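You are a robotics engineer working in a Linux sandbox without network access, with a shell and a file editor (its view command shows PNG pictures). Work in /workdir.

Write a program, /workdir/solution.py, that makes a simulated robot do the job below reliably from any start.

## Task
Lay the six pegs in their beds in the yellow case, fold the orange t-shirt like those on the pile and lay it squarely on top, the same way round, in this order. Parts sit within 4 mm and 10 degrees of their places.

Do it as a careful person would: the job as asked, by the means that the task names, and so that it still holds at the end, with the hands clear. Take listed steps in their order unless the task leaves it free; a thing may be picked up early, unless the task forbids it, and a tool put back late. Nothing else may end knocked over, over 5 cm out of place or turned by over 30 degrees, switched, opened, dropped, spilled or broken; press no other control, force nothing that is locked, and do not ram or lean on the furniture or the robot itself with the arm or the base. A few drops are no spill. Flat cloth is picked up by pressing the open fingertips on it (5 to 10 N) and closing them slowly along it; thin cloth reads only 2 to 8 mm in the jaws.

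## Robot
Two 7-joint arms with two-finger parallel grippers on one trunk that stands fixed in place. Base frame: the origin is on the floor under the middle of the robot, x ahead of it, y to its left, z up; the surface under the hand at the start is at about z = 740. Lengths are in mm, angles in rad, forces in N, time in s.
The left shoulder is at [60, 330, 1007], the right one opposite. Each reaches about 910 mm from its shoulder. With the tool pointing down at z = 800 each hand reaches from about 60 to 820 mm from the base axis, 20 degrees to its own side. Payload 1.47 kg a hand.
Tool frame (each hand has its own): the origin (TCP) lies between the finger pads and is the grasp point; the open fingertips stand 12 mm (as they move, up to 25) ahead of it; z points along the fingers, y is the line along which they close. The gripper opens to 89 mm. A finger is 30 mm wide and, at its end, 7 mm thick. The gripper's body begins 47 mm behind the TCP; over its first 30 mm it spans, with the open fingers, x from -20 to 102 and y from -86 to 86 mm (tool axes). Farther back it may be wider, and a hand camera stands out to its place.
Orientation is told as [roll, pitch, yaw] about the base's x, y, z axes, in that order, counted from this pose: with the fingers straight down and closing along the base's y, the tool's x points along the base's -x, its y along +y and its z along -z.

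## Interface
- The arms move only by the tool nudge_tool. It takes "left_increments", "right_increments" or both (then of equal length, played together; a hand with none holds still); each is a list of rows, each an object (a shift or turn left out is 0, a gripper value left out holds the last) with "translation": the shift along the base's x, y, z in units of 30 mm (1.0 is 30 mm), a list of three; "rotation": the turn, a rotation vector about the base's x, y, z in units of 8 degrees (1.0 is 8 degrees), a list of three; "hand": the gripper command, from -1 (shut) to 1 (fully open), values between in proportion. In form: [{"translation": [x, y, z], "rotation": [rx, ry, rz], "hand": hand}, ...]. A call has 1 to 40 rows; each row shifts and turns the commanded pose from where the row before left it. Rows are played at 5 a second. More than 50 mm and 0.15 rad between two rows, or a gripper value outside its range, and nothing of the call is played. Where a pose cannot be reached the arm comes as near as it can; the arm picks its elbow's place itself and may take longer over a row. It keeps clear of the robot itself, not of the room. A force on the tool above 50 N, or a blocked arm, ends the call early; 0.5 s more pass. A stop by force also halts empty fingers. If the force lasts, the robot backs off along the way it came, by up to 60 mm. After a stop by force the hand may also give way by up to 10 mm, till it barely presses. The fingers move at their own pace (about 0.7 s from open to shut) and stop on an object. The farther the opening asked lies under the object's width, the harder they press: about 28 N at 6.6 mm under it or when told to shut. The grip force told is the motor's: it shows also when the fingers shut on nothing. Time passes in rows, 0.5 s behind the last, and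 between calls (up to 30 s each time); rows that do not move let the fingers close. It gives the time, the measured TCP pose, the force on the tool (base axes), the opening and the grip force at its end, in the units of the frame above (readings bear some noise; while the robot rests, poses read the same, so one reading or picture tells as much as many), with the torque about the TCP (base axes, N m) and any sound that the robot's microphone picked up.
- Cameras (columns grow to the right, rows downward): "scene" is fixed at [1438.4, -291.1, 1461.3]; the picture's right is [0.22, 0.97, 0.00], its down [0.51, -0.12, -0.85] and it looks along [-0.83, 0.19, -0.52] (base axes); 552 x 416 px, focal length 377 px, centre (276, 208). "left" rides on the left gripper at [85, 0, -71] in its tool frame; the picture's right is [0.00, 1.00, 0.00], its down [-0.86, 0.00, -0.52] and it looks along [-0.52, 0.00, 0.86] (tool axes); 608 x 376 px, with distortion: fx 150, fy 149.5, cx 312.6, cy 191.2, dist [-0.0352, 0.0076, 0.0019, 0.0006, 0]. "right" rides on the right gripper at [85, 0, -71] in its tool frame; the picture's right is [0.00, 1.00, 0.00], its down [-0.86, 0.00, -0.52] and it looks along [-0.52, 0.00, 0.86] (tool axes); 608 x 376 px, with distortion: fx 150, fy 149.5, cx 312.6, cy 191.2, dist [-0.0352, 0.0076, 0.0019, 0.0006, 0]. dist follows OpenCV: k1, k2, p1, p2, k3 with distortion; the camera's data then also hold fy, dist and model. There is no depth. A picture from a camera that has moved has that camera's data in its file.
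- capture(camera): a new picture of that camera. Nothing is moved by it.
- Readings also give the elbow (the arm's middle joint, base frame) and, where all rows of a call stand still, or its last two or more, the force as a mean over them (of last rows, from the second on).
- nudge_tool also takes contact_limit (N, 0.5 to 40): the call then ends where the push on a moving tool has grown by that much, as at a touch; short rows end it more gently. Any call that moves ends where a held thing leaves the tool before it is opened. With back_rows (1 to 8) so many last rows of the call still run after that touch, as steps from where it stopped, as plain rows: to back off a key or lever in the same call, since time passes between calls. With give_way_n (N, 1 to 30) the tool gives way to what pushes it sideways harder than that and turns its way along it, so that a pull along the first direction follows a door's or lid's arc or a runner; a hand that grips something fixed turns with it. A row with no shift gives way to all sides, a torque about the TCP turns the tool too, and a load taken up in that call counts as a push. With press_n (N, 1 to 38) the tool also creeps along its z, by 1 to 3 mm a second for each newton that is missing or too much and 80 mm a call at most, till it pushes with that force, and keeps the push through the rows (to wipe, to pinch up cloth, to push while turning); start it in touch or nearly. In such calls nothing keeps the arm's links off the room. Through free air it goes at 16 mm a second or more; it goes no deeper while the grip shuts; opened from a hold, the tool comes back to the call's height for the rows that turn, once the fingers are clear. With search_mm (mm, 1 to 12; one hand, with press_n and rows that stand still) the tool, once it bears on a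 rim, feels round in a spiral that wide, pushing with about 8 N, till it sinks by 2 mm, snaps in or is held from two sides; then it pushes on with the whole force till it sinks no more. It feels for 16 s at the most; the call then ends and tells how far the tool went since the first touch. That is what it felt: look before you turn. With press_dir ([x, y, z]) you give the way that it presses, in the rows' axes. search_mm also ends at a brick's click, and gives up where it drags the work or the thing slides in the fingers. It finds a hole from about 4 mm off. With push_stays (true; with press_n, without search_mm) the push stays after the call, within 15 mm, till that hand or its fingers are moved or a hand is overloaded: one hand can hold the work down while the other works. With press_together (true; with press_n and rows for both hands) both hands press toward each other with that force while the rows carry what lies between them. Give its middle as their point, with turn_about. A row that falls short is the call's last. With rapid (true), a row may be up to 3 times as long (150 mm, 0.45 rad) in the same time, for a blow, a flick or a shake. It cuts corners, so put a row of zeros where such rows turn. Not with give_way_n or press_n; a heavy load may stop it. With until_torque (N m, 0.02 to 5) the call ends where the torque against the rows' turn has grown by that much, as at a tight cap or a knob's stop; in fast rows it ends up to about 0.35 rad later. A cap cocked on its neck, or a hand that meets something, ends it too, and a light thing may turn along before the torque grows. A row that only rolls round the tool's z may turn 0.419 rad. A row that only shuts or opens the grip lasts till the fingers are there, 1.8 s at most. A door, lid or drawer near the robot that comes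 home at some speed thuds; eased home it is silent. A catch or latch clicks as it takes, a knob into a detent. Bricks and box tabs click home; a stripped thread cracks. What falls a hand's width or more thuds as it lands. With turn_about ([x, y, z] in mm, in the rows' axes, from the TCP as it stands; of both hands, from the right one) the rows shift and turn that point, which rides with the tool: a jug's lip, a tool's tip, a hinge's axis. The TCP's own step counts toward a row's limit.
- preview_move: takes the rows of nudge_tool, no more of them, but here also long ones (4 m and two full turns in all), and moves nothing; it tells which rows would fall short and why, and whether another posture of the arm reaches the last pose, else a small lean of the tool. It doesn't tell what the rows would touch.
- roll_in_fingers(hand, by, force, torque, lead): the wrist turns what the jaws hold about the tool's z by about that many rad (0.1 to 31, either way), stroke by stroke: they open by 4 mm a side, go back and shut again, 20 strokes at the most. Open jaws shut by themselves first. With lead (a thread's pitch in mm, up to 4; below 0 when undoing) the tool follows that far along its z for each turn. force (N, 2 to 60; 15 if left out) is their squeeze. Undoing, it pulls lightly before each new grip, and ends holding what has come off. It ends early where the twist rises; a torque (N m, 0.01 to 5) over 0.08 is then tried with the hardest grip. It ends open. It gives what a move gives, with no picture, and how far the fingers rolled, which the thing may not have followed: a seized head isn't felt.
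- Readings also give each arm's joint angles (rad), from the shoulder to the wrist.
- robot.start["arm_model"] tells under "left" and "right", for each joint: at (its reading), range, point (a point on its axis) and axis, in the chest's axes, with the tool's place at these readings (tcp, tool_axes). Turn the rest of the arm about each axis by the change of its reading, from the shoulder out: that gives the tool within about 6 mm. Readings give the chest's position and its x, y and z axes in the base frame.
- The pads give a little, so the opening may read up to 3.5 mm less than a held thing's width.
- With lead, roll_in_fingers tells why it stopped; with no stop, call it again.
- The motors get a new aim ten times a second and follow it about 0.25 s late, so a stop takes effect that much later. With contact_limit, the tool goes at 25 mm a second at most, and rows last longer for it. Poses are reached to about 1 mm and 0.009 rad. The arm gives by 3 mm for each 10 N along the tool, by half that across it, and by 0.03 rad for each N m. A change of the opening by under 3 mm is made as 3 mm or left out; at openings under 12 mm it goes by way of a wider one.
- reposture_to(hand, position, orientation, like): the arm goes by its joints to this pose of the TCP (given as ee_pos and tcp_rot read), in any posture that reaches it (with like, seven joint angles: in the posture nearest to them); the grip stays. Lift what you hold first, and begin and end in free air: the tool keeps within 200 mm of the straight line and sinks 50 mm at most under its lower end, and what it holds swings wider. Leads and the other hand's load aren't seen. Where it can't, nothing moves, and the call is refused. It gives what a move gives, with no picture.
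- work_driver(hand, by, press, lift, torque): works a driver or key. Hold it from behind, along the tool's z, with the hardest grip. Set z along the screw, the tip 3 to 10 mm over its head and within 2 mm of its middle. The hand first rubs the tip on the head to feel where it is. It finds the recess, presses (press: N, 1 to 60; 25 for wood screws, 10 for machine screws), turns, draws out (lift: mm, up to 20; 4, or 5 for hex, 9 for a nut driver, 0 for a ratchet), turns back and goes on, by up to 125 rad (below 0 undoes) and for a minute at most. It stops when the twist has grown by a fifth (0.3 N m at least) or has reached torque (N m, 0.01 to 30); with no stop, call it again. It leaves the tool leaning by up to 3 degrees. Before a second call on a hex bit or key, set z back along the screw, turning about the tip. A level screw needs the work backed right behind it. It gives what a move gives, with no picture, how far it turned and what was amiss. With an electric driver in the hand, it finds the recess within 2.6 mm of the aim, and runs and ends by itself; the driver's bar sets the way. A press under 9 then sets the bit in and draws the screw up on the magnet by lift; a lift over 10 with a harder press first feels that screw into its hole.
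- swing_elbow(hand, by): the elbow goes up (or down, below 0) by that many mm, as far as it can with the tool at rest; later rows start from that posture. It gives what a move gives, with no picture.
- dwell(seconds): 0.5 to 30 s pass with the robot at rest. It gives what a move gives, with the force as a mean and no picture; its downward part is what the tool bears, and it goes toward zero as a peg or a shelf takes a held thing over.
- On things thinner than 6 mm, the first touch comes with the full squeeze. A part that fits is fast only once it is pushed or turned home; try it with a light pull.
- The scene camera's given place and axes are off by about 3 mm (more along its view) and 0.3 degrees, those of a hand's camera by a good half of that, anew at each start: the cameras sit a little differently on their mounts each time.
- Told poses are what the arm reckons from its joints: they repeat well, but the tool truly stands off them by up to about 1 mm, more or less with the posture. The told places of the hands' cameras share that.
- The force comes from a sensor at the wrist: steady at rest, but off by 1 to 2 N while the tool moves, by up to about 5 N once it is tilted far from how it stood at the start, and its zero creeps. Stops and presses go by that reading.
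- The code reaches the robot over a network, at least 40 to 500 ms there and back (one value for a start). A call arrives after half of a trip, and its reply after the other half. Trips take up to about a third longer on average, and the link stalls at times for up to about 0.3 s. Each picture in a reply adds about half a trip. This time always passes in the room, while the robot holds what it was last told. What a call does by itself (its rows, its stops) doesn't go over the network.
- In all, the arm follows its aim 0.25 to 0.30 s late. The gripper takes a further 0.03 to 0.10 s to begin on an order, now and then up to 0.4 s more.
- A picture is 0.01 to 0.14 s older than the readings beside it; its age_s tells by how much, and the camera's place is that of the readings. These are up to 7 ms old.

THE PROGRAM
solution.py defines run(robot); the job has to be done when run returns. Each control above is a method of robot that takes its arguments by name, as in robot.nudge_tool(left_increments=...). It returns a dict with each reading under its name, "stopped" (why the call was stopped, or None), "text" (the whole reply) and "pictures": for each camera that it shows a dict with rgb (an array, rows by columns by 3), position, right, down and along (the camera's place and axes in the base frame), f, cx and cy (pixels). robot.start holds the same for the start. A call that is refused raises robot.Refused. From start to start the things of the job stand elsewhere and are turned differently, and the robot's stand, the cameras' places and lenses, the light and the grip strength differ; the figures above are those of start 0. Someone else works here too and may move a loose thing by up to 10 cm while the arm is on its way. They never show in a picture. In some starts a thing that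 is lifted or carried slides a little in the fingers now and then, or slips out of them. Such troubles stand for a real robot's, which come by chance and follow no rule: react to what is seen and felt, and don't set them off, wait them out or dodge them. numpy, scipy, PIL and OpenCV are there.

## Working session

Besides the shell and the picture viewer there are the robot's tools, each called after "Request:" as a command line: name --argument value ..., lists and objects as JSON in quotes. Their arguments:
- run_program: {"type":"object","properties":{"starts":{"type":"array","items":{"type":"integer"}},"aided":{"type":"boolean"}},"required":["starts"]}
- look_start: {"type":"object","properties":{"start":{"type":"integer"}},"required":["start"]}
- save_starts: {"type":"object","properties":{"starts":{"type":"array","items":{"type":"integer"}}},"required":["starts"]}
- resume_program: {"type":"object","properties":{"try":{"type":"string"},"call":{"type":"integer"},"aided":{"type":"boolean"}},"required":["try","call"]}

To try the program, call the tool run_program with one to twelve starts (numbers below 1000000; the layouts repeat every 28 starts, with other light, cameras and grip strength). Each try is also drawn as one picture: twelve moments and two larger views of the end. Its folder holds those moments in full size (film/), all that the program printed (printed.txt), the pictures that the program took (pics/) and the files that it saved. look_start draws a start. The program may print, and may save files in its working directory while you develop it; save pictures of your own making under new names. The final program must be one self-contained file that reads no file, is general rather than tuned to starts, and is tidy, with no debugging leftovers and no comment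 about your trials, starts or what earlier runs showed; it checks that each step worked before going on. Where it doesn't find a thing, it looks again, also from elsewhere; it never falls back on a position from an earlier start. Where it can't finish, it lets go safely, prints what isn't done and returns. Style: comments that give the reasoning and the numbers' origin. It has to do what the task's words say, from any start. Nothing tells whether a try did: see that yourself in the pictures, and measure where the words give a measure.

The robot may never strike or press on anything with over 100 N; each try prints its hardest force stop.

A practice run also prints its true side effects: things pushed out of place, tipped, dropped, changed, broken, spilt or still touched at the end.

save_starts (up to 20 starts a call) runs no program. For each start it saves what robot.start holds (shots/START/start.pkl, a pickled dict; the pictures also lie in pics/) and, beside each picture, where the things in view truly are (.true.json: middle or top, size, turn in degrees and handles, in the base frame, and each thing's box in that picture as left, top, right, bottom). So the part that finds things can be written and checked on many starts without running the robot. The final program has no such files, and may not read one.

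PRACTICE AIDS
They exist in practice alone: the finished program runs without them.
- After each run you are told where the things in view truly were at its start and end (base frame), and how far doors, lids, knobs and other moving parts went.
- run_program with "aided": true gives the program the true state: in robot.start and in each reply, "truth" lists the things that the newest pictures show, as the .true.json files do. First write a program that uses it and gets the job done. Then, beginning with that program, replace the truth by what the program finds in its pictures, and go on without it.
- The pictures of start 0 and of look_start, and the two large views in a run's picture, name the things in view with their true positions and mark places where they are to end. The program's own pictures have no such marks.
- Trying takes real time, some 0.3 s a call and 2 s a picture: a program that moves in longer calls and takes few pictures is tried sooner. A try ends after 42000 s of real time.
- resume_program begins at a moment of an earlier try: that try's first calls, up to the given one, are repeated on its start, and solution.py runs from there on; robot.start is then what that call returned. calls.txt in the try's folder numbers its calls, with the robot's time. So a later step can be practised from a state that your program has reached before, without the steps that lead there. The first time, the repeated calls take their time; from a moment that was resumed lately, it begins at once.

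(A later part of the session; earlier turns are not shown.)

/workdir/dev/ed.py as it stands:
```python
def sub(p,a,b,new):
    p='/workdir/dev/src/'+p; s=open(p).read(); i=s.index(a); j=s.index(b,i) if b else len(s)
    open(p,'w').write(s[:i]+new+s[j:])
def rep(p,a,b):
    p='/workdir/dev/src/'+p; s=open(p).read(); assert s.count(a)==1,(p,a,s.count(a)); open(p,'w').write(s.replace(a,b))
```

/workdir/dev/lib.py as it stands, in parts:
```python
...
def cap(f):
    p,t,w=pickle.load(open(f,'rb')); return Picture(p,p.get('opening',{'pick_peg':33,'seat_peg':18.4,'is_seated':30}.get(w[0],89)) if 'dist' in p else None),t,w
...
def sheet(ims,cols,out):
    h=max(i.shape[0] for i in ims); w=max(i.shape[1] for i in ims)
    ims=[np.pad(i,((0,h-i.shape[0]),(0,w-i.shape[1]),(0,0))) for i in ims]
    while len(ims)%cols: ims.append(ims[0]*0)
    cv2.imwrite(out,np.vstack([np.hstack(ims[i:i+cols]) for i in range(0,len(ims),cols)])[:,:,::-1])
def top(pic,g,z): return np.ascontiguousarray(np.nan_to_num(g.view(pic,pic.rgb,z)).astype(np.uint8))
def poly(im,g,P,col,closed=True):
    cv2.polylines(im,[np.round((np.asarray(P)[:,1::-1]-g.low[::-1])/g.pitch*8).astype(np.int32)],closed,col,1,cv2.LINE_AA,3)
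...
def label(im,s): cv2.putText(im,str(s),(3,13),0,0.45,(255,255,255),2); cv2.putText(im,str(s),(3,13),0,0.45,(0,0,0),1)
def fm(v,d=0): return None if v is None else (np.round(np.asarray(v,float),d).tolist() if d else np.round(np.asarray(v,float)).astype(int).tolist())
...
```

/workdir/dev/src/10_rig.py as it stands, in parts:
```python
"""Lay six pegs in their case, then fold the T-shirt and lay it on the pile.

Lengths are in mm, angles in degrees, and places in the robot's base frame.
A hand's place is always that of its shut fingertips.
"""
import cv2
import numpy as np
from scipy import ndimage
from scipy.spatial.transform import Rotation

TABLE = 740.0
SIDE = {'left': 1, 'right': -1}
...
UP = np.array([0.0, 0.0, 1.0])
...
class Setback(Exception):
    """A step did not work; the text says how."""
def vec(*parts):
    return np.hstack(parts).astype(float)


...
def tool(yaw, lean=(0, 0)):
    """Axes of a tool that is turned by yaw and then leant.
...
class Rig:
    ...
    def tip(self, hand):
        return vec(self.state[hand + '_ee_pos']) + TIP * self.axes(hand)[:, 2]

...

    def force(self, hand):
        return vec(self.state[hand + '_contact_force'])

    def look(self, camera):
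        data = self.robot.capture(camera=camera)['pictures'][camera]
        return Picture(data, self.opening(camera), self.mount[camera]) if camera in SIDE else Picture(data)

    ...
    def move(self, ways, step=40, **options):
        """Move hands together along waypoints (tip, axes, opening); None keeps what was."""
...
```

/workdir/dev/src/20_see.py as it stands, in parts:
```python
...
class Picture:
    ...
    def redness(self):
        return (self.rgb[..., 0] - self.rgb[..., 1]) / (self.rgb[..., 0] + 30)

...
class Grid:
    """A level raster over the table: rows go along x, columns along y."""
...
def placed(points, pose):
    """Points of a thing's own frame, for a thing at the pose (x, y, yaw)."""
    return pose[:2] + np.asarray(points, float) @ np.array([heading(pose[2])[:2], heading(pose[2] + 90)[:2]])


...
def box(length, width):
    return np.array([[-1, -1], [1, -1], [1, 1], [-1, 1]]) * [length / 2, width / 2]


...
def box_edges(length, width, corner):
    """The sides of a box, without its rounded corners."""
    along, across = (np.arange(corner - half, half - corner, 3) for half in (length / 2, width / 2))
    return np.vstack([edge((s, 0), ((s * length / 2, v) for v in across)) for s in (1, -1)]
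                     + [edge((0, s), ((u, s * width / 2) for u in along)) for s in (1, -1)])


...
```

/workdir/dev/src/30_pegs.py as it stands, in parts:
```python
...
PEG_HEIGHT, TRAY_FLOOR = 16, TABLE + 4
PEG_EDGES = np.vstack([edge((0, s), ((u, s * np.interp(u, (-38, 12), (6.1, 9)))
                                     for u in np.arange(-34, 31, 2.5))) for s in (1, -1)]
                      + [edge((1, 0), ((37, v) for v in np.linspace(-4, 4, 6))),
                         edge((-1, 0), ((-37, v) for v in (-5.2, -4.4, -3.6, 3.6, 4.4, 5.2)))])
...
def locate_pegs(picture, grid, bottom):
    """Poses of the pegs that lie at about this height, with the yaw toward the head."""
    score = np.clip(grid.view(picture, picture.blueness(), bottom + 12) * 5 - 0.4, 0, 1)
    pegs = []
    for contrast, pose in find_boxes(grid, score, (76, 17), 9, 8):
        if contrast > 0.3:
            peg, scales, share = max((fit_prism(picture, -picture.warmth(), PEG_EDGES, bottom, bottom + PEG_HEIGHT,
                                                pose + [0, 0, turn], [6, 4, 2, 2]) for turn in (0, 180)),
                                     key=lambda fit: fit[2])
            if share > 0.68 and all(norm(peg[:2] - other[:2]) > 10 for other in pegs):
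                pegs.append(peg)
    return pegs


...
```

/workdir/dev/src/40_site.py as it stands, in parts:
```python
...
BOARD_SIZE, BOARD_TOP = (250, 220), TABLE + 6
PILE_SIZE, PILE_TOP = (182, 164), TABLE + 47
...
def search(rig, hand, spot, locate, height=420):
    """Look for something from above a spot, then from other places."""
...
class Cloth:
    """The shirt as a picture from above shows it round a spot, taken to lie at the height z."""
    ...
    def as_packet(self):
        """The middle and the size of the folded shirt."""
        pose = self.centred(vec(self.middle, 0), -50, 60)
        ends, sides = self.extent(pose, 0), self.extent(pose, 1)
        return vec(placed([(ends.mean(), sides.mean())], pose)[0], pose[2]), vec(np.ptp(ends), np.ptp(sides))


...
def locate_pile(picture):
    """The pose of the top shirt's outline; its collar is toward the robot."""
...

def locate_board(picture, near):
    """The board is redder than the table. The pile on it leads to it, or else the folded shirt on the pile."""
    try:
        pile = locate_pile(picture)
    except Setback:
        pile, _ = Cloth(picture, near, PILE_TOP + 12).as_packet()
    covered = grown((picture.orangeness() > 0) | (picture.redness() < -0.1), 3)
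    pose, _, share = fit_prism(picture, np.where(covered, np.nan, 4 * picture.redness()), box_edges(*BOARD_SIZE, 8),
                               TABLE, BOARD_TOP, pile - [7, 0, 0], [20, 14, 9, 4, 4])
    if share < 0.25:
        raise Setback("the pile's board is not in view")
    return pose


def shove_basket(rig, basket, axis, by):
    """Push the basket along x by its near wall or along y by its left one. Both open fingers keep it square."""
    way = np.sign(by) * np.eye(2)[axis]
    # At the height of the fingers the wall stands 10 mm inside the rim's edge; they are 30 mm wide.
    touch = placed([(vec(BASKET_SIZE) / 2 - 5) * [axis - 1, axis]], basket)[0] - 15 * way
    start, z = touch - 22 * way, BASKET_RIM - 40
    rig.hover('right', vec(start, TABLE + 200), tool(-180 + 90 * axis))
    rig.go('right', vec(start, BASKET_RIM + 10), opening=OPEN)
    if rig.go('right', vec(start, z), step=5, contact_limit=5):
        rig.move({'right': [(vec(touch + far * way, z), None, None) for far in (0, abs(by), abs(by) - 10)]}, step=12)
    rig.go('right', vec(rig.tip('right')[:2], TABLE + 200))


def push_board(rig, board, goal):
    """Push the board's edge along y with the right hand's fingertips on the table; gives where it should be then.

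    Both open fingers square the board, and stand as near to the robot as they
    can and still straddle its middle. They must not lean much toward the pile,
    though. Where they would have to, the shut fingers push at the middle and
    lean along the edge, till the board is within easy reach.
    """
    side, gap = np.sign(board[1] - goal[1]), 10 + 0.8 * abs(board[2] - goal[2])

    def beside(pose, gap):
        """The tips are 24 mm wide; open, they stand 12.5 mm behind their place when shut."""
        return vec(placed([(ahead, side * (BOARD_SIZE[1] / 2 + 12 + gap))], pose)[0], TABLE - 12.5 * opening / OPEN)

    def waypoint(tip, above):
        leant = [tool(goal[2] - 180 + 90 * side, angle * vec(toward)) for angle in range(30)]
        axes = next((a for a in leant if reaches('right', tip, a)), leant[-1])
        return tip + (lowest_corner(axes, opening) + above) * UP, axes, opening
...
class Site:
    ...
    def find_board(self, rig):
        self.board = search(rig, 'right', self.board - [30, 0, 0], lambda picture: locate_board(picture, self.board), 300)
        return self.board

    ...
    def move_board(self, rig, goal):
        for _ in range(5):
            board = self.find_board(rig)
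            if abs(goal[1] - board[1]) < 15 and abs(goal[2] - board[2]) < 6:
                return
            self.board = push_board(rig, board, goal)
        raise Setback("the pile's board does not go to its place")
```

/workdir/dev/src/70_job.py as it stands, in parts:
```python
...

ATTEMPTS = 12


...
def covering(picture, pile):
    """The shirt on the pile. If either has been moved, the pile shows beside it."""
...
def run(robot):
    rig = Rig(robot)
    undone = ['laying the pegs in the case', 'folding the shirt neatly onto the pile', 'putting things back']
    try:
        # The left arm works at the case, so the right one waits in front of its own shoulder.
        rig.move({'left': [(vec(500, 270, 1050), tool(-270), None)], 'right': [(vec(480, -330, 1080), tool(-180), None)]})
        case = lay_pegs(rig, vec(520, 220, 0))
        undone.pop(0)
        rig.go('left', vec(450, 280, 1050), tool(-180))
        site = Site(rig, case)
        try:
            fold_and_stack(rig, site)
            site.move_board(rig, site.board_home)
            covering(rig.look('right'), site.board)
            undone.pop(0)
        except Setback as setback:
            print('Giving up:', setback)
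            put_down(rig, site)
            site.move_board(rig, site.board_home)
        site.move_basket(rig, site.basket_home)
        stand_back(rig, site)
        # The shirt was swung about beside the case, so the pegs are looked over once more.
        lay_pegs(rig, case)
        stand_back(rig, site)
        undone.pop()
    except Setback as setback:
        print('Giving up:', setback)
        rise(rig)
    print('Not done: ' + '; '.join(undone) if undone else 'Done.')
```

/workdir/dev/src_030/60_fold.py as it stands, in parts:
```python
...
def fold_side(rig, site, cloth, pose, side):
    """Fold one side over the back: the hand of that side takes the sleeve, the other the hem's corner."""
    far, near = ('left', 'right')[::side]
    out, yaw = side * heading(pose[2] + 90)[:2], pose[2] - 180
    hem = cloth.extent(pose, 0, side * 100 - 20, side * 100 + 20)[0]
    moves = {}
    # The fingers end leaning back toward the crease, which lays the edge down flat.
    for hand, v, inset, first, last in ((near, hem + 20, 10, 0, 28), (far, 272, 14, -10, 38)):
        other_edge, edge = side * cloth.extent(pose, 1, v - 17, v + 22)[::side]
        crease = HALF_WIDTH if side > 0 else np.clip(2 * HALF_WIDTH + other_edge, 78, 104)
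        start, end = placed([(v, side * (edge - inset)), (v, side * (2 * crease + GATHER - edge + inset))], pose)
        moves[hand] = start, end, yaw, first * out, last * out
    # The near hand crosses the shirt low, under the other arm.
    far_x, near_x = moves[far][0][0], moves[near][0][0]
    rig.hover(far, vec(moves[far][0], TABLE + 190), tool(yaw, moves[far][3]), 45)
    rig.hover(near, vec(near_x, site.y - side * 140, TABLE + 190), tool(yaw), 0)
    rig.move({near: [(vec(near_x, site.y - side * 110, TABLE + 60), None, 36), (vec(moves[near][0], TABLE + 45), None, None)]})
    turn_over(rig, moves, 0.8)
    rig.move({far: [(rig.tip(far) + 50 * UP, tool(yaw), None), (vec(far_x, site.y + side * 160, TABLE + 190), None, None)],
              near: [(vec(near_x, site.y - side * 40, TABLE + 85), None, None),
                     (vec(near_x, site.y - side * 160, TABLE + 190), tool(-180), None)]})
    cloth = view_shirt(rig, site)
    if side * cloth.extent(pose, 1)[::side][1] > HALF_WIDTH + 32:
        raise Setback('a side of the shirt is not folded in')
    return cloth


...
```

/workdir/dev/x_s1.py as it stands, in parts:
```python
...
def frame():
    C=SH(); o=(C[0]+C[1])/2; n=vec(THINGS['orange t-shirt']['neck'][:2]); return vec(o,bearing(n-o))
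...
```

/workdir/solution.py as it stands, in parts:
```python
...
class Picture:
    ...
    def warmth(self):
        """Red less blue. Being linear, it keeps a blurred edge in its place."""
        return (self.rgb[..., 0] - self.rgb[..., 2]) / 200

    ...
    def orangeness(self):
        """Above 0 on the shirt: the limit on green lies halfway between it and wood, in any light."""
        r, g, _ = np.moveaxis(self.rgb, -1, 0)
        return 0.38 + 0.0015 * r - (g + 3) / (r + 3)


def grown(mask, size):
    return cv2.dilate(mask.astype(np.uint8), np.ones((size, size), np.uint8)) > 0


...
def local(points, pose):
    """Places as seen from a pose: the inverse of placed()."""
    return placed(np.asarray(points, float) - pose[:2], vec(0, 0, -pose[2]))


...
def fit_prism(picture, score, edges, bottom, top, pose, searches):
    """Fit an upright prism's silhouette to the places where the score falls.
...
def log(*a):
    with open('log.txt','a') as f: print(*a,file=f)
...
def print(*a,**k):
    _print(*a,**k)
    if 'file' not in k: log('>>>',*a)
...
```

```bash
cd /workdir; cat > /tmp/e.py <<'EOF'
exec(open('/workdir/dev/ed.py').read())
sub('10_rig.py','"""Lay six pegs','import cv2','''"""Lay six pegs in their case, then fold the T-shirt and lay it on the pile.

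The left hand sets the pegs by its own camera. Both hands then spread the shirt
face down between the basket and the case, fold in its sides and fold it in
half. The basket is pushed aside for that and the pile's board is brought into
the reach of both hands; at the end both go back to their places.

Lengths are in mm, angles in degrees, and places in the robot's base frame.
A hand's place is always that of its shut fingertips.
"""
''')
rep('70_job.py','ATTEMPTS = 12\n','ATTEMPTS = 12   # a shirt spread from a chance heap is face down only half of the time\n')
rep('30_pegs.py','''            peg, scales, share = max((fit_prism(picture, -picture.warmth(), PEG_EDGES, bottom, bottom + PEG_HEIGHT,
                                                pose + [0, 0, turn], [6, 4, 2, 2]) for turn in (0, 180)),
                                     key=lambda fit: fit[2])''','''            peg, _, share = max((fit_prism(picture, -picture.warmth(), PEG_EDGES, bottom, bottom + PEG_HEIGHT,
                                           pose + [0, 0, turn], [6, 4, 2, 2]) for turn in (0, 180)),
                                key=lambda fit: fit[2])''')
rep('40_site.py','''        self.board = search(rig, 'right', self.board - [30, 0, 0], lambda picture: locate_board(picture, self.board), 300)''','''        self.board = search(rig, 'right', self.board - [30, 0, 0],
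                            lambda picture: locate_board(picture, self.board), 300)''')
rep('60_fold.py','''    rig.move({near: [(vec(near_x, site.y - side * 110, TABLE + 60), None, 36), (vec(moves[near][0], TABLE + 45), None, None)]})''','''    rig.move({near: [(vec(near_x, site.y - side * 110, TABLE + 60), None, 36),
                     (vec(moves[near][0], TABLE + 45), None, None)]})''')
rep('60_fold.py','''    rig.move({far: [(rig.tip(far) + 50 * UP, tool(yaw), None), (vec(far_x, site.y + side * 160, TABLE + 190), None, None)],''','''    rig.move({far: [(rig.tip(far) + 50 * UP, tool(yaw), None),
                    (vec(far_x, site.y + side * 160, TABLE + 190), None, None)],''')
rep('70_job.py','''        rig.move({'left': [(vec(500, 270, 1050), tool(-270), None)], 'right': [(vec(480, -330, 1080), tool(-180), None)]})''','''        rig.move({'left': [(vec(500, 270, 1050), tool(-270), None)],
                  'right': [(vec(480, -330, 1080), tool(-180), None)]})''')
EOF
python3 /tmp/e.py
cat > dev/final.sh <<'EOF'
#!/bin/sh
cd /workdir; python3 - <<'PY'
import glob
open('solution.py','w').write('\n\n\n'.join(open(f).read().strip('\n') for f in sorted(glob.glob('dev/src/*.py')))+'\n')
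PY
python3 -m py_compile solution.py
EOF
sh dev/final.sh; awk 'length>120{print FILENAME": "FNR": "length}' solution.py; wc -l solution.py
python3 - <<'EOF'
import ast,re,builtins
s=open('/workdir/solution.py').read(); t=ast.parse(s)
names=set()
for n in ast.walk(t):
    if isinstance(n,(ast.FunctionDef,ast.ClassDef)): names.add(n.name)
    if isinstance(n,ast.Name) and isinstance(n.ctx,ast.Store): names.add(n.id)
    if isinstance(n,ast.arg): names.add(n.arg)
loads={n.id for n in ast.walk(t) if isinstance(n,ast.Name) and isinstance(n.ctx,ast.Load)}|{n.attr for n in ast.walk(t) if isinstance(n,ast.Attribute)}
print('unused',names-loads)
print('undefined',{n.id for n in ast.walk(t) if isinstance(n,ast.Name) and isinstance(n.ctx,ast.Load)}-names-set(dir(builtins))-{'np','cv2','ndimage','Rotation'})
for f in ast.walk(t):
    if isinstance(f,ast.FunctionDef):
        st={n.id for n in ast.walk(f) if isinstance(n,ast.Name) and isinstance(n.ctx,ast.Store)}|{a.arg for a in f.args.args}
        ld={n.id for n in ast.walk(f) if isinstance(n,ast.Name) and isinstance(n.ctx,ast.Load)}
        if st-ld-{'_','self'}: print(f.name,st-ld-{'_','self'})
EOF
cat > /tmp/c.py <<'EOF'
exec(open('dev/lib.py').read())
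import re
for d in sorted(glob.glob('runs/030_start*')):
    L=open(d+'/log.txt').read().split('\n')
    i=max(k for k,l in enumerate(L) if 'locate_board' in l); b=np.array(eval(L[i].split('locate_board')[1]))
    j=max(k for k in range(i) if ' cap ' in L[k]); n=int(L[j][1:].split()[0])
    p,_,_=cap(f'{d}/cap_{n:03d}.pkl')
    try: c=covering(p,b); print(d,'ok',fm(local([c.middle],b)[0]))
    except Setback as e: print(d,e)
EOF
python3 /tmp/c.py
```

```text
1432 solution.py
unused {'force', '_', '__init__', 'run'}
undefined {'setback', 'refusal'}
runs/030_start11 ok [1, 0]
runs/030_start13 ok [3, 0]
runs/030_start14 ok [-9, -1]
runs/030_start15 ok [-3, -6]
runs/030_start16 ok [16, -5]
runs/030_start18 ok [25, -4]
runs/030_start20 ok [-2, -2]
runs/030_start21 ok [3, -6]
runs/030_start3 ok [1, -2]
runs/030_start5 ok [3, 3]
runs/030_start7 ok [6, -7]
runs/030_start9 ok [-2, 0]
```

```bash
cd /workdir; cat > /tmp/c.py <<'EOF'
exec(open('dev/lib.py').read())
ims=[]
for d in sorted(glob.glob('runs/030_start*')):
    L=open(d+'/log.txt').read().split('\n')
    i=max(k for k,l in enumerate(L) if 'locate_board' in l); b=np.array(eval(L[i].split('locate_board')[1]))
    j=max(k for k in range(i) if ' cap ' in L[k]); n=int(L[j][1:].split()[0])
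    p,t,_=cap(f'{d}/cap_{n:03d}.pkl')
    T={x['name']:x for x in t}
    print(d[9:],fm(b,1),[(k[:8],fm(T[k]['centre']),T[k].get('yaw')) for k in T if 'board' in k or 'blue t' in k or 'orange' in k])
    g=Grid(b[:2]-200,b[:2]+200,1.4); im=top(p,g,BOARD_TOP); poly(im,g,placed(box(*BOARD_SIZE),b),(0,255,0)); im=np.ascontiguousarray(im[::-1,::-1]); label(im,d[9:]); ims.append(im)
sheet(ims,4,'tmp/a.png')
EOF
python3 /tmp/c.py
```

```text
start11 [705.8, -416.9, 4.1] [('orange t', [709, -419, 799], None), ('folded b', [713, -424, 776], 94.0), ('t-shirt ', [708, -422, 743], 93.0)]
start13 [711.9, -411.3, 0.4] [('orange t', [718, -413, 799], None), ('folded b', [714, -415, 776], 91.0), ('t-shirt ', [709, -412, 743], 90.0)]
start14 [710.4, -420.2, 6.8] [('orange t', [715, -425, 800], None), ('folded b', [714, -426, 776], 97.0), ('t-shirt ', [709, -424, 743], 97.0)]
start15 [644.3, -603.4, -1.3] [('orange t', [642, -609, 800], None), ('folded b', [646, -607, 776], 89.0), ('t-shirt ', [642, -604, 743], 89.0)]
start16 [673.4, -428.6, 1.9] [('orange t', [691, -436, 800], None), ('folded b', [698, -433, 776], 87.0), ('t-shirt ', [694, -429, 743], 86.0)]
start18 [613.4, -483.5, 0.6] [('orange t', [640, -490, 802], None), ('folded b', [643, -486, 776], 92.0), ('t-shirt ', [639, -487, 743], 90.0)]
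start20 [653.1, -494.3, 1.0] [('orange t', [650, -497, 799], None), ('folded b', [659, -498, 776], 90.0), ('t-shirt ', [654, -495, 743], 89.0)]
start21 [696.7, -595.3, 4.7] [('orange t', [700, -604, 799], None), ('folded b', [699, -601, 776], 94.0), ('t-shirt ', [694, -600, 743], 93.0)]
start3 [689.5, -527.8, -0.8] [('orange t', [692, -530, 801], None), ('folded b', [696, -531, 776], 90.0), ('t-shirt ', [691, -529, 743], 89.0)]
start5 [703.6, -406.8, -0.7] [('orange t', [712, -407, 799], None), ('folded b', [709, -410, 776], 90.0), ('t-shirt ', [704, -408, 743], 89.0)]
start7 [690.5, -79.1, 0.0] [('orange t', [699, -85, 799], None), ('folded b', [696, -84, 776], 91.0), ('t-shirt ', [688, -82, 743], 90.0)]
start9 [696.3, -509.6, 1.6] [('orange t', [700, -509, 799], None), ('folded b', [699, -511, 776], 92.0), ('t-shirt ', [694, -508, 743], 91.0)]
```

View /workdir/tmp/a.png

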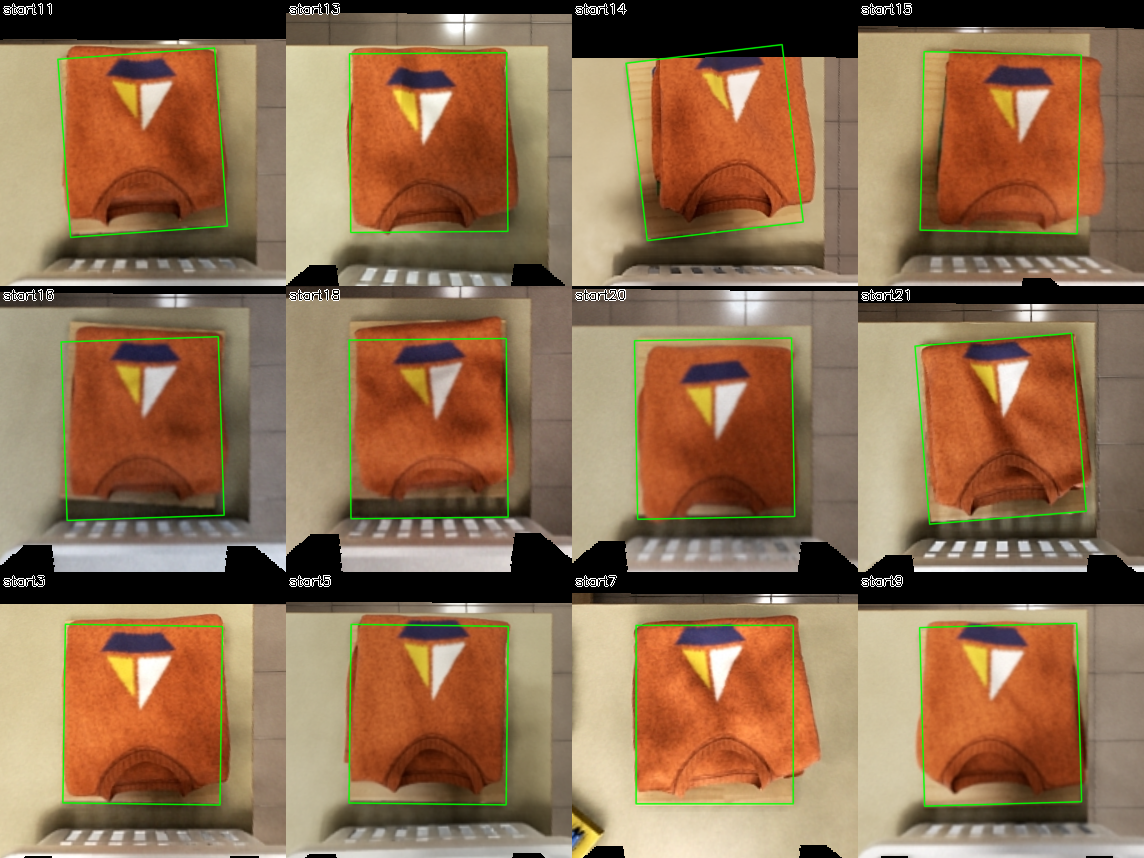

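```bash
cd /workdir; cat > /tmp/e.py <<'EOF'
exec(open('/workdir/dev/ed.py').read())
sub('40_site.py','    pose, _, share = fit_prism(picture, np.where(covered','def shove_basket','''    # The pile's middle lies 6 mm ahead of the board's.
    below = pile - [6, 0, 0]
    pose, _, share = fit_prism(picture, np.where(covered, np.nan, 4 * picture.redness()), box_edges(*BOARD_SIZE, 8),
                               TABLE, BOARD_TOP, below, [14, 14, 9, 4, 4])
    if share < 0.25:
        raise Setback("the pile's board is not in view")
    # The shirts hide the board's far edge, and a shadow can pass for its near one.
    return vec(np.clip(pose[0], below[0] - 4, below[0] + 4), pose[1:])


''')
sub('10_rig.py','    def force(self','    def look(','')
EOF
python3 /tmp/e.py; cat > /tmp/c.py <<'EOF'
exec(open('dev/lib.py').read())
E=[];fails=0
for d in sorted(glob.glob('runs/03[02]_start*')):
    L=open(d+'/log.txt').read().split('\n')
    for i,l in enumerate(L):
        if 'locate_board' not in l: continue
        b=np.array(eval(l.split('locate_board')[1]))
        j=max(k for k in range(i) if ' cap ' in L[k]); n=int(L[j][1:].split()[0])
        p,t,_=cap(f'{d}/cap_{n:03d}.pkl')
        T=[x for x in t if 'pile board' in x['name']]
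        if not T: continue
        tr=vec(T[0]['centre'][:2],T[0]['yaw']-90)
        try: e=locate_board(p,b)-tr
        except Setback as s: print(d,n,s); continue
        E.append(np.r_[e,b-tr])
        if max(abs(e))>6: print(d,n,fm(e,1),fm(b-tr,1))
E=np.array(E); print(len(E),fm(E.mean(0),1),fm(E.std(0),1),fm(abs(E).max(0),1))
EOF
python3 /tmp/c.py
```

```text
runs/030_start14 350 [-6.3, 3.8, -0.2] [1.4, 3.8, -0.2]
runs/030_start15 424 [-18.5, 0.7, -0.2] [-10.4, 0.6, -0.1]
runs/030_start16 347 the pile's board is not in view
runs/030_start20 356 the pile's board is not in view
runs/030_start20 362 [-7.0, -0.2, -0.0] [0.1, -0.5, 0.0]
runs/030_start20 368 [-7.2, 0.7, 0.6] [-0.9, 0.7, 2.0]
runs/030_start3 582 [-20.5, -2.0, 0.1] [-24.3, -2.0, 0.1]
138 [0.6, 0.9, -0.0, 1.2, 0.9, -0.0] [3.4, 1.6, 0.3, 4.9, 1.6, 0.6] [20.5, 5.1, 1.7, 25.6, 5.1, 5.9]
```

```bash
cd /workdir; cat > /tmp/c.py <<'EOF'
exec(open('dev/lib.py').read())
_f=fit_prism; last=[]
def fit_prism(*a): r=_f(*a); last.append((a[5],r)); return r
ims=[]
for s,n in ((15,424),(16,347),(20,356),(3,582)):
    p,t,_=cap(f'runs/030_start{s}/cap_{n:03d}.pkl'); T={x['name']:x for x in t}
    tr=vec(T['t-shirt pile board']['centre'][:2],T['t-shirt pile board']['yaw']-90); last.clear()
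    try: locate_board(p,tr)
    except Setback: pass
    print(s,fm(tr),[(fm(a),fm(r[0]),round(r[2],2)) for a,r in last],[(k[:8],fm(T[k]['centre'])) for k in T if 'blue t' in k or 'orange' in k])
    g=Grid(tr[:2]-200,tr[:2]+200,1.4); im=top(p,g,BOARD_TOP); poly(im,g,placed(box(*BOARD_SIZE),last[-1][1][0]),(0,255,0)); im=np.ascontiguousarray(im[::-1,::-1]); label(im,s); ims.append(im)
sheet(ims,4,'tmp/a.png')
EOF
python3 /tmp/c.py
```

```text
15 [669, -162, 0] [([646, -171, -1], [657, -161, 0], np.float64(0.46))] [('orange t', [670, -167, 800]), ('folded b', [674, -165, 776])]
16 [702, -56, 0] [([694, -62, 4], [703, -58, 1], 0.0)] [('orange t', [700, -63, 800]), ('folded b', [707, -59, 776])]
20 [652, -57, 0] [([642, -60, 2], [655, -57, 0], np.float64(0.64))] [('orange t', [649, -60, 799]), ('folded b', [657, -60, 776])]
3 [690, -84, 0] [([666, -92, -1], [671, -86, 0], np.float64(0.45))] [('orange t', [691, -87, 801]), ('folded b', [695, -87, 776])]
```

View /workdir/tmp/a.png

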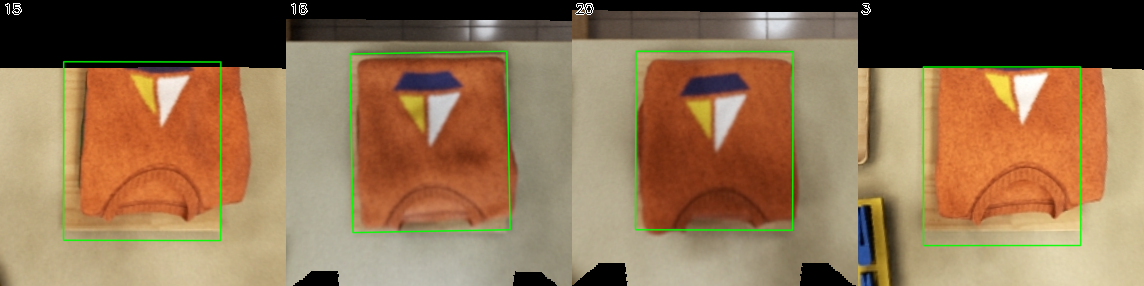

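```bash
cd /workdir; cat > /tmp/c.py <<'EOF'
exec(open('dev/lib.py').read())
_f=fit_prism; last=[]
def fit_prism(*a): r=_f(*a); last.append((a[5],r)); return r
import re
for kind in ('orange','blue'):
  for d in sorted(glob.glob('runs/030_start*'))+(sorted(glob.glob('runs/029_start*')) if kind=='orange' else sorted(glob.glob('runs/032_start*'))):
    L=open(d+'/log.txt').read().split('\n')
    idx=[i for i,l in enumerate(L) if 'RESULT' in l] if kind=='orange' else [i for i,l in enumerate(L) if 'locate_pile' in l][:1]
    for i in idx:
        j=max(k for k in range(i) if ' cap ' in L[k]); n=int(L[j][1:].split()[0])
        p,t,_=cap(f'{d}/cap_{n:03d}.pkl'); T={x['name']:x for x in t}
        if 't-shirt pile board' not in T: continue
        tr=vec(T['t-shirt pile board']['centre'][:2],T['t-shirt pile board']['yaw']-90); last.clear()
        try: e=locate_board(p,tr)-tr
        except Setback: e=None
        print(kind,d[5:],int(p.position[2]-TABLE),'guess',fm(last[-1][0]-tr),'fit',fm(last[-1][1][0]-tr),round(float(last[-1][1][2]),2))
EOF
python3 /tmp/c.py
```

```text
orange 030_start11 357 guess [-3, 2, -1] fit [3, 0, 0] 0.73
orange 030_start13 358 guess [-4, -5, 3] fit [-2, -3, 0] 0.62
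orange 030_start14 361 guess [-2, 0, -2] fit [1, 2, 0] 0.68
orange 030_start15 366 guess [-8, -4, 3] fit [2, 0, 0] 0.7
orange 030_start16 360 guess [-6, -4, 4] fit [-8, 0, 2] 0.0
orange 030_start18 359 guess [-8, -7, 2] fit [2, -1, 0] 0.75
orange 030_start20 361 guess [-9, -4, 2] fit [4, -2, 0] 0.6
orange 030_start21 364 guess [-3, -3, 0] fit [2, 0, 0] 0.83
orange 030_start3 363 guess [-5, 4, 0] fit [3, -1, 0] 0.74
orange 030_start3 359 guess [-7, -2, 2] fit [3, -2, 0] 0.66
orange 030_start5 360 guess [-3, 3, 1] fit [4, 2, 0] 0.67
orange 030_start5 359 guess [0, 6, -1] fit [4, 3, 0] 0.72
orange 030_start7 360 guess [2, -4, 4] fit [6, 0, 0] 0.65
orange 030_start7 358 guess [7, -6, 6] fit [3, -2, -2] 0.53
orange 030_start9 360 guess [-8, -1, -2] fit [0, 0, 0] 0.74
orange 030_start9 358 guess [-2, 0, -1] fit [-4, 0, -1] 0.61
orange 029_start10 358 guess [15, -10, -3] fit [4, -2, 0] 0.68
orange 029_start12 363 guess [14, -6, -1] fit [-1, 1, 0] 0.51
orange 029_start17 365 guess [24, -1, -1] fit [20, -5, -4] 0.25
orange 029_start2 361 guess [3, 6, 1] fit [4, -1, 0] 0.81
orange 029_start24 364 guess [15, 3, 1] fit [8, 5, 1] 0.63
orange 029_start26 361 guess [17, 2, -1] fit [3, 1, 0] 0.77
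orange 029_start4 361 guess [16, -4, 5] fit [1, -1, 0] 0.61
orange 029_start6 360 guess [1, -3, 0] fit [5, 1, 0] 0.78
orange 029_start8 364 guess [8, -1, 3] fit [3, -1, 0] 0.67
blue 030_start11 420 guess [2, 1, 1] fit [-1, 2, 0] 0.75
blue 030_start13 420 guess [4, 0, 1] fit [2, 1, 0] 0.75
blue 030_start14 421 guess [4, 3, 0] fit [1, 3, 0] 0.79
blue 030_start15 420 guess [6, 3, 2] fit [3, 2, 0] 0.66
blue 030_start16 419 guess [1, -1, 1] fit [-3, 0, 0] 0.61
blue 030_start18 421 guess [6, 3, 2] fit [1, 3, 0] 0.64
blue 030_start20 419 guess [4, 0, 0] fit [1, 2, 0] 0.6
blue 030_start21 420 guess [4, 5, 3] fit [2, 4, 0] 0.69
blue 030_start3 420 guess [3, 0, 2] fit [1, 1, 0] 0.71
blue 030_start5 420 guess [3, -1, 0] fit [1, 0, 0] 0.76
blue 030_start7 420 guess [3, 3, 2] fit [0, 3, 0] 0.71
blue 030_start9 419 guess [0, -1, 1] fit [-2, -2, 1] 0.63
blue 032_start13 420 guess [4, 1, 2] fit [2, 1, 0] 0.73
blue 032_start17 419 guess [3, -1, 3] fit [0, 0, 0] 0.6
blue 032_start20 420 guess [5, 1, 1] fit [1, 2, 0] 0.59
blue 032_start23 420 guess [2, -2, 1] fit [-3, -3, 0] 0.69
blue 032_start25 420 guess [4, 0, 2] fit [5, 0, 0] 0.66
blue 032_start8 420 guess [-2, 2, 2] fit [-4, 2, 0] 0.74
```

```bash
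cd /workdir; cat > /tmp/e.py <<'EOF'
exec(open('/workdir/dev/ed.py').read())
sub('40_site.py','def locate_board','def shove_basket','''def locate_board(picture, near):
    """The board lies 6 mm nearer than the shirt on top of it; its edges, redder than the table, tell more exactly."""
    try:
        top = locate_pile(picture)
    except Setback:
        top, _ = Cloth(picture, near, PILE_TOP + 12).as_packet()
    below = top - [6, 0, 0]
    covered = grown((picture.orangeness() > 0) | (picture.redness() < -0.1), 3)
    pose, _, share = fit_prism(picture, np.where(covered, np.nan, 4 * picture.redness()), box_edges(*BOARD_SIZE, 8),
                               TABLE, BOARD_TOP, below, [14, 14, 9, 4, 4])
    # The shirts hide the far edge, and a shadow can pass for the near one.
    return vec(np.clip(pose[0], below[0] - 4, below[0] + 4), pose[1:]) if share > 0.4 else below


''')
rep('40_site.py','''        self.board = search(rig, 'right', self.board - [30, 0, 0],
                            lambda picture: locate_board(picture, self.board), 300)''','''        self.board = search(rig, 'right', self.board, lambda picture: locate_board(picture, self.board), 370)''')
rep('40_site.py','abs(goal[2] - board[2]) < 6:','abs(goal[2] - board[2]) < 9:')
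rep('40_site.py','''    side, gap = np.sign(board[1] - goal[1]), 10 + 0.8 * abs(board[2] - goal[2])
''','''    side = 1 if board[1] > goal[1] else -1
    # The fingers come down this far off; on the right the table ends soon after the board.
    gap = 14 + 4 * side + 0.8 * abs(board[2] - goal[2])
''')
EOF
python3 /tmp/e.py; sh dev/final.sh; awk 'length>120{print FILENAME": "FNR": "length}' solution.py; sed -n '/^def push_board/,/^class Site/p' solution.py; sed -n '/^def run/,$p' solution.py; cp solution.py dev/final_v1.py
```

```text
def push_board(rig, board, goal):
    """Push the board's edge along y with the right hand's fingertips on the table; gives where it should be then.

    Both open fingers square the board, and stand as near to the robot as they
    can and still straddle its middle. They must not lean much toward the pile,
    though. Where they would have to, the shut fingers push at the middle and
    lean along the edge, till the board is within easy reach.
    """
    side = 1 if board[1] > goal[1] else -1
    # The fingers come down this far off; on the right the table ends soon after the board.
    gap = 14 + 4 * side + 0.8 * abs(board[2] - goal[2])

    def beside(pose, gap):
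        """The tips are 24 mm wide; open, they stand 12.5 mm behind their place when shut."""
        return vec(placed([(ahead, side * (BOARD_SIZE[1] / 2 + 12 + gap))], pose)[0], TABLE - 12.5 * opening / OPEN)

    def waypoint(tip, above):
        leant = [tool(goal[2] - 180 + 90 * side, angle * vec(toward)) for angle in range(30)]
        axes = next((a for a in leant if reaches('right', tip, a)), leant[-1])
        return tip + (lowest_corner(axes, opening) + above) * UP, axes, opening

    ahead, toward, opening = -22, (0, side), OPEN
    if side > 0 and board[1] > -230 and not reaches('right', beside(board, gap), tool(-90, (0, 5))):
        ahead, toward, opening, goal = 3, (1, 0), 0, vec(board[0], max(goal[1], -250), board[2])
    start, end = beside(board, gap), beside(goal, 0)
    rig.hover('right', *waypoint(start, 200)[:2])
    rig.move({'right': [waypoint(start, above) for above in (70, 18, 5)]})
    # The press lasts for one call only. Easing in and out keeps the top shirt from sliding.
    count = int(np.clip(norm(end - start) / 12, 6, 31))
    shares = vec(np.zeros(8), (1 - np.cos(np.linspace(0, np.pi, count + 1))) / 2)
    rig.move({'right': [waypoint(start + share * (end - start), 5) for share in shares]},
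             press_n=4, press_dir=[0, 0, -1])
    rise(rig, ['right'])
    return vec(board[0], goal[1:])


class Site:
def run(robot):
    rig = Rig(robot)
    undone = ['laying the pegs in the case', 'folding the shirt neatly onto the pile', 'putting things back']
    try:
        # The left arm works at the case, so the right one waits in front of its own shoulder.
        rig.move({'left': [(vec(500, 270, 1050), tool(-270), None)],
                  'right': [(vec(480, -330, 1080), tool(-180), None)]})
        case = lay_pegs(rig, vec(520, 220, 0))
        undone.pop(0)
        rig.go('left', vec(450, 280, 1050), tool(-180))
        site = Site(rig, case)
        try:
            fold_and_stack(rig, site)
            site.move_board(rig, site.board_home)
            covering(rig.look('right'), site.board)
            undone.pop(0)
        except Setback as setback:
            print('Giving up:', setback)
            put_down(rig, site)
            site.move_board(rig, site.board_home)
        site.move_basket(rig, site.basket_home)
        stand_back(rig, site)
        # The shirt was swung about beside the case, so the pegs are looked over once more.
        lay_pegs(rig, case)
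        stand_back(rig, site)
        undone.pop()
    except Setback as setback:
        print('Giving up:', setback)
        rise(rig)
    print('Not done: ' + '; '.join(undone) if undone else 'Done.')
```

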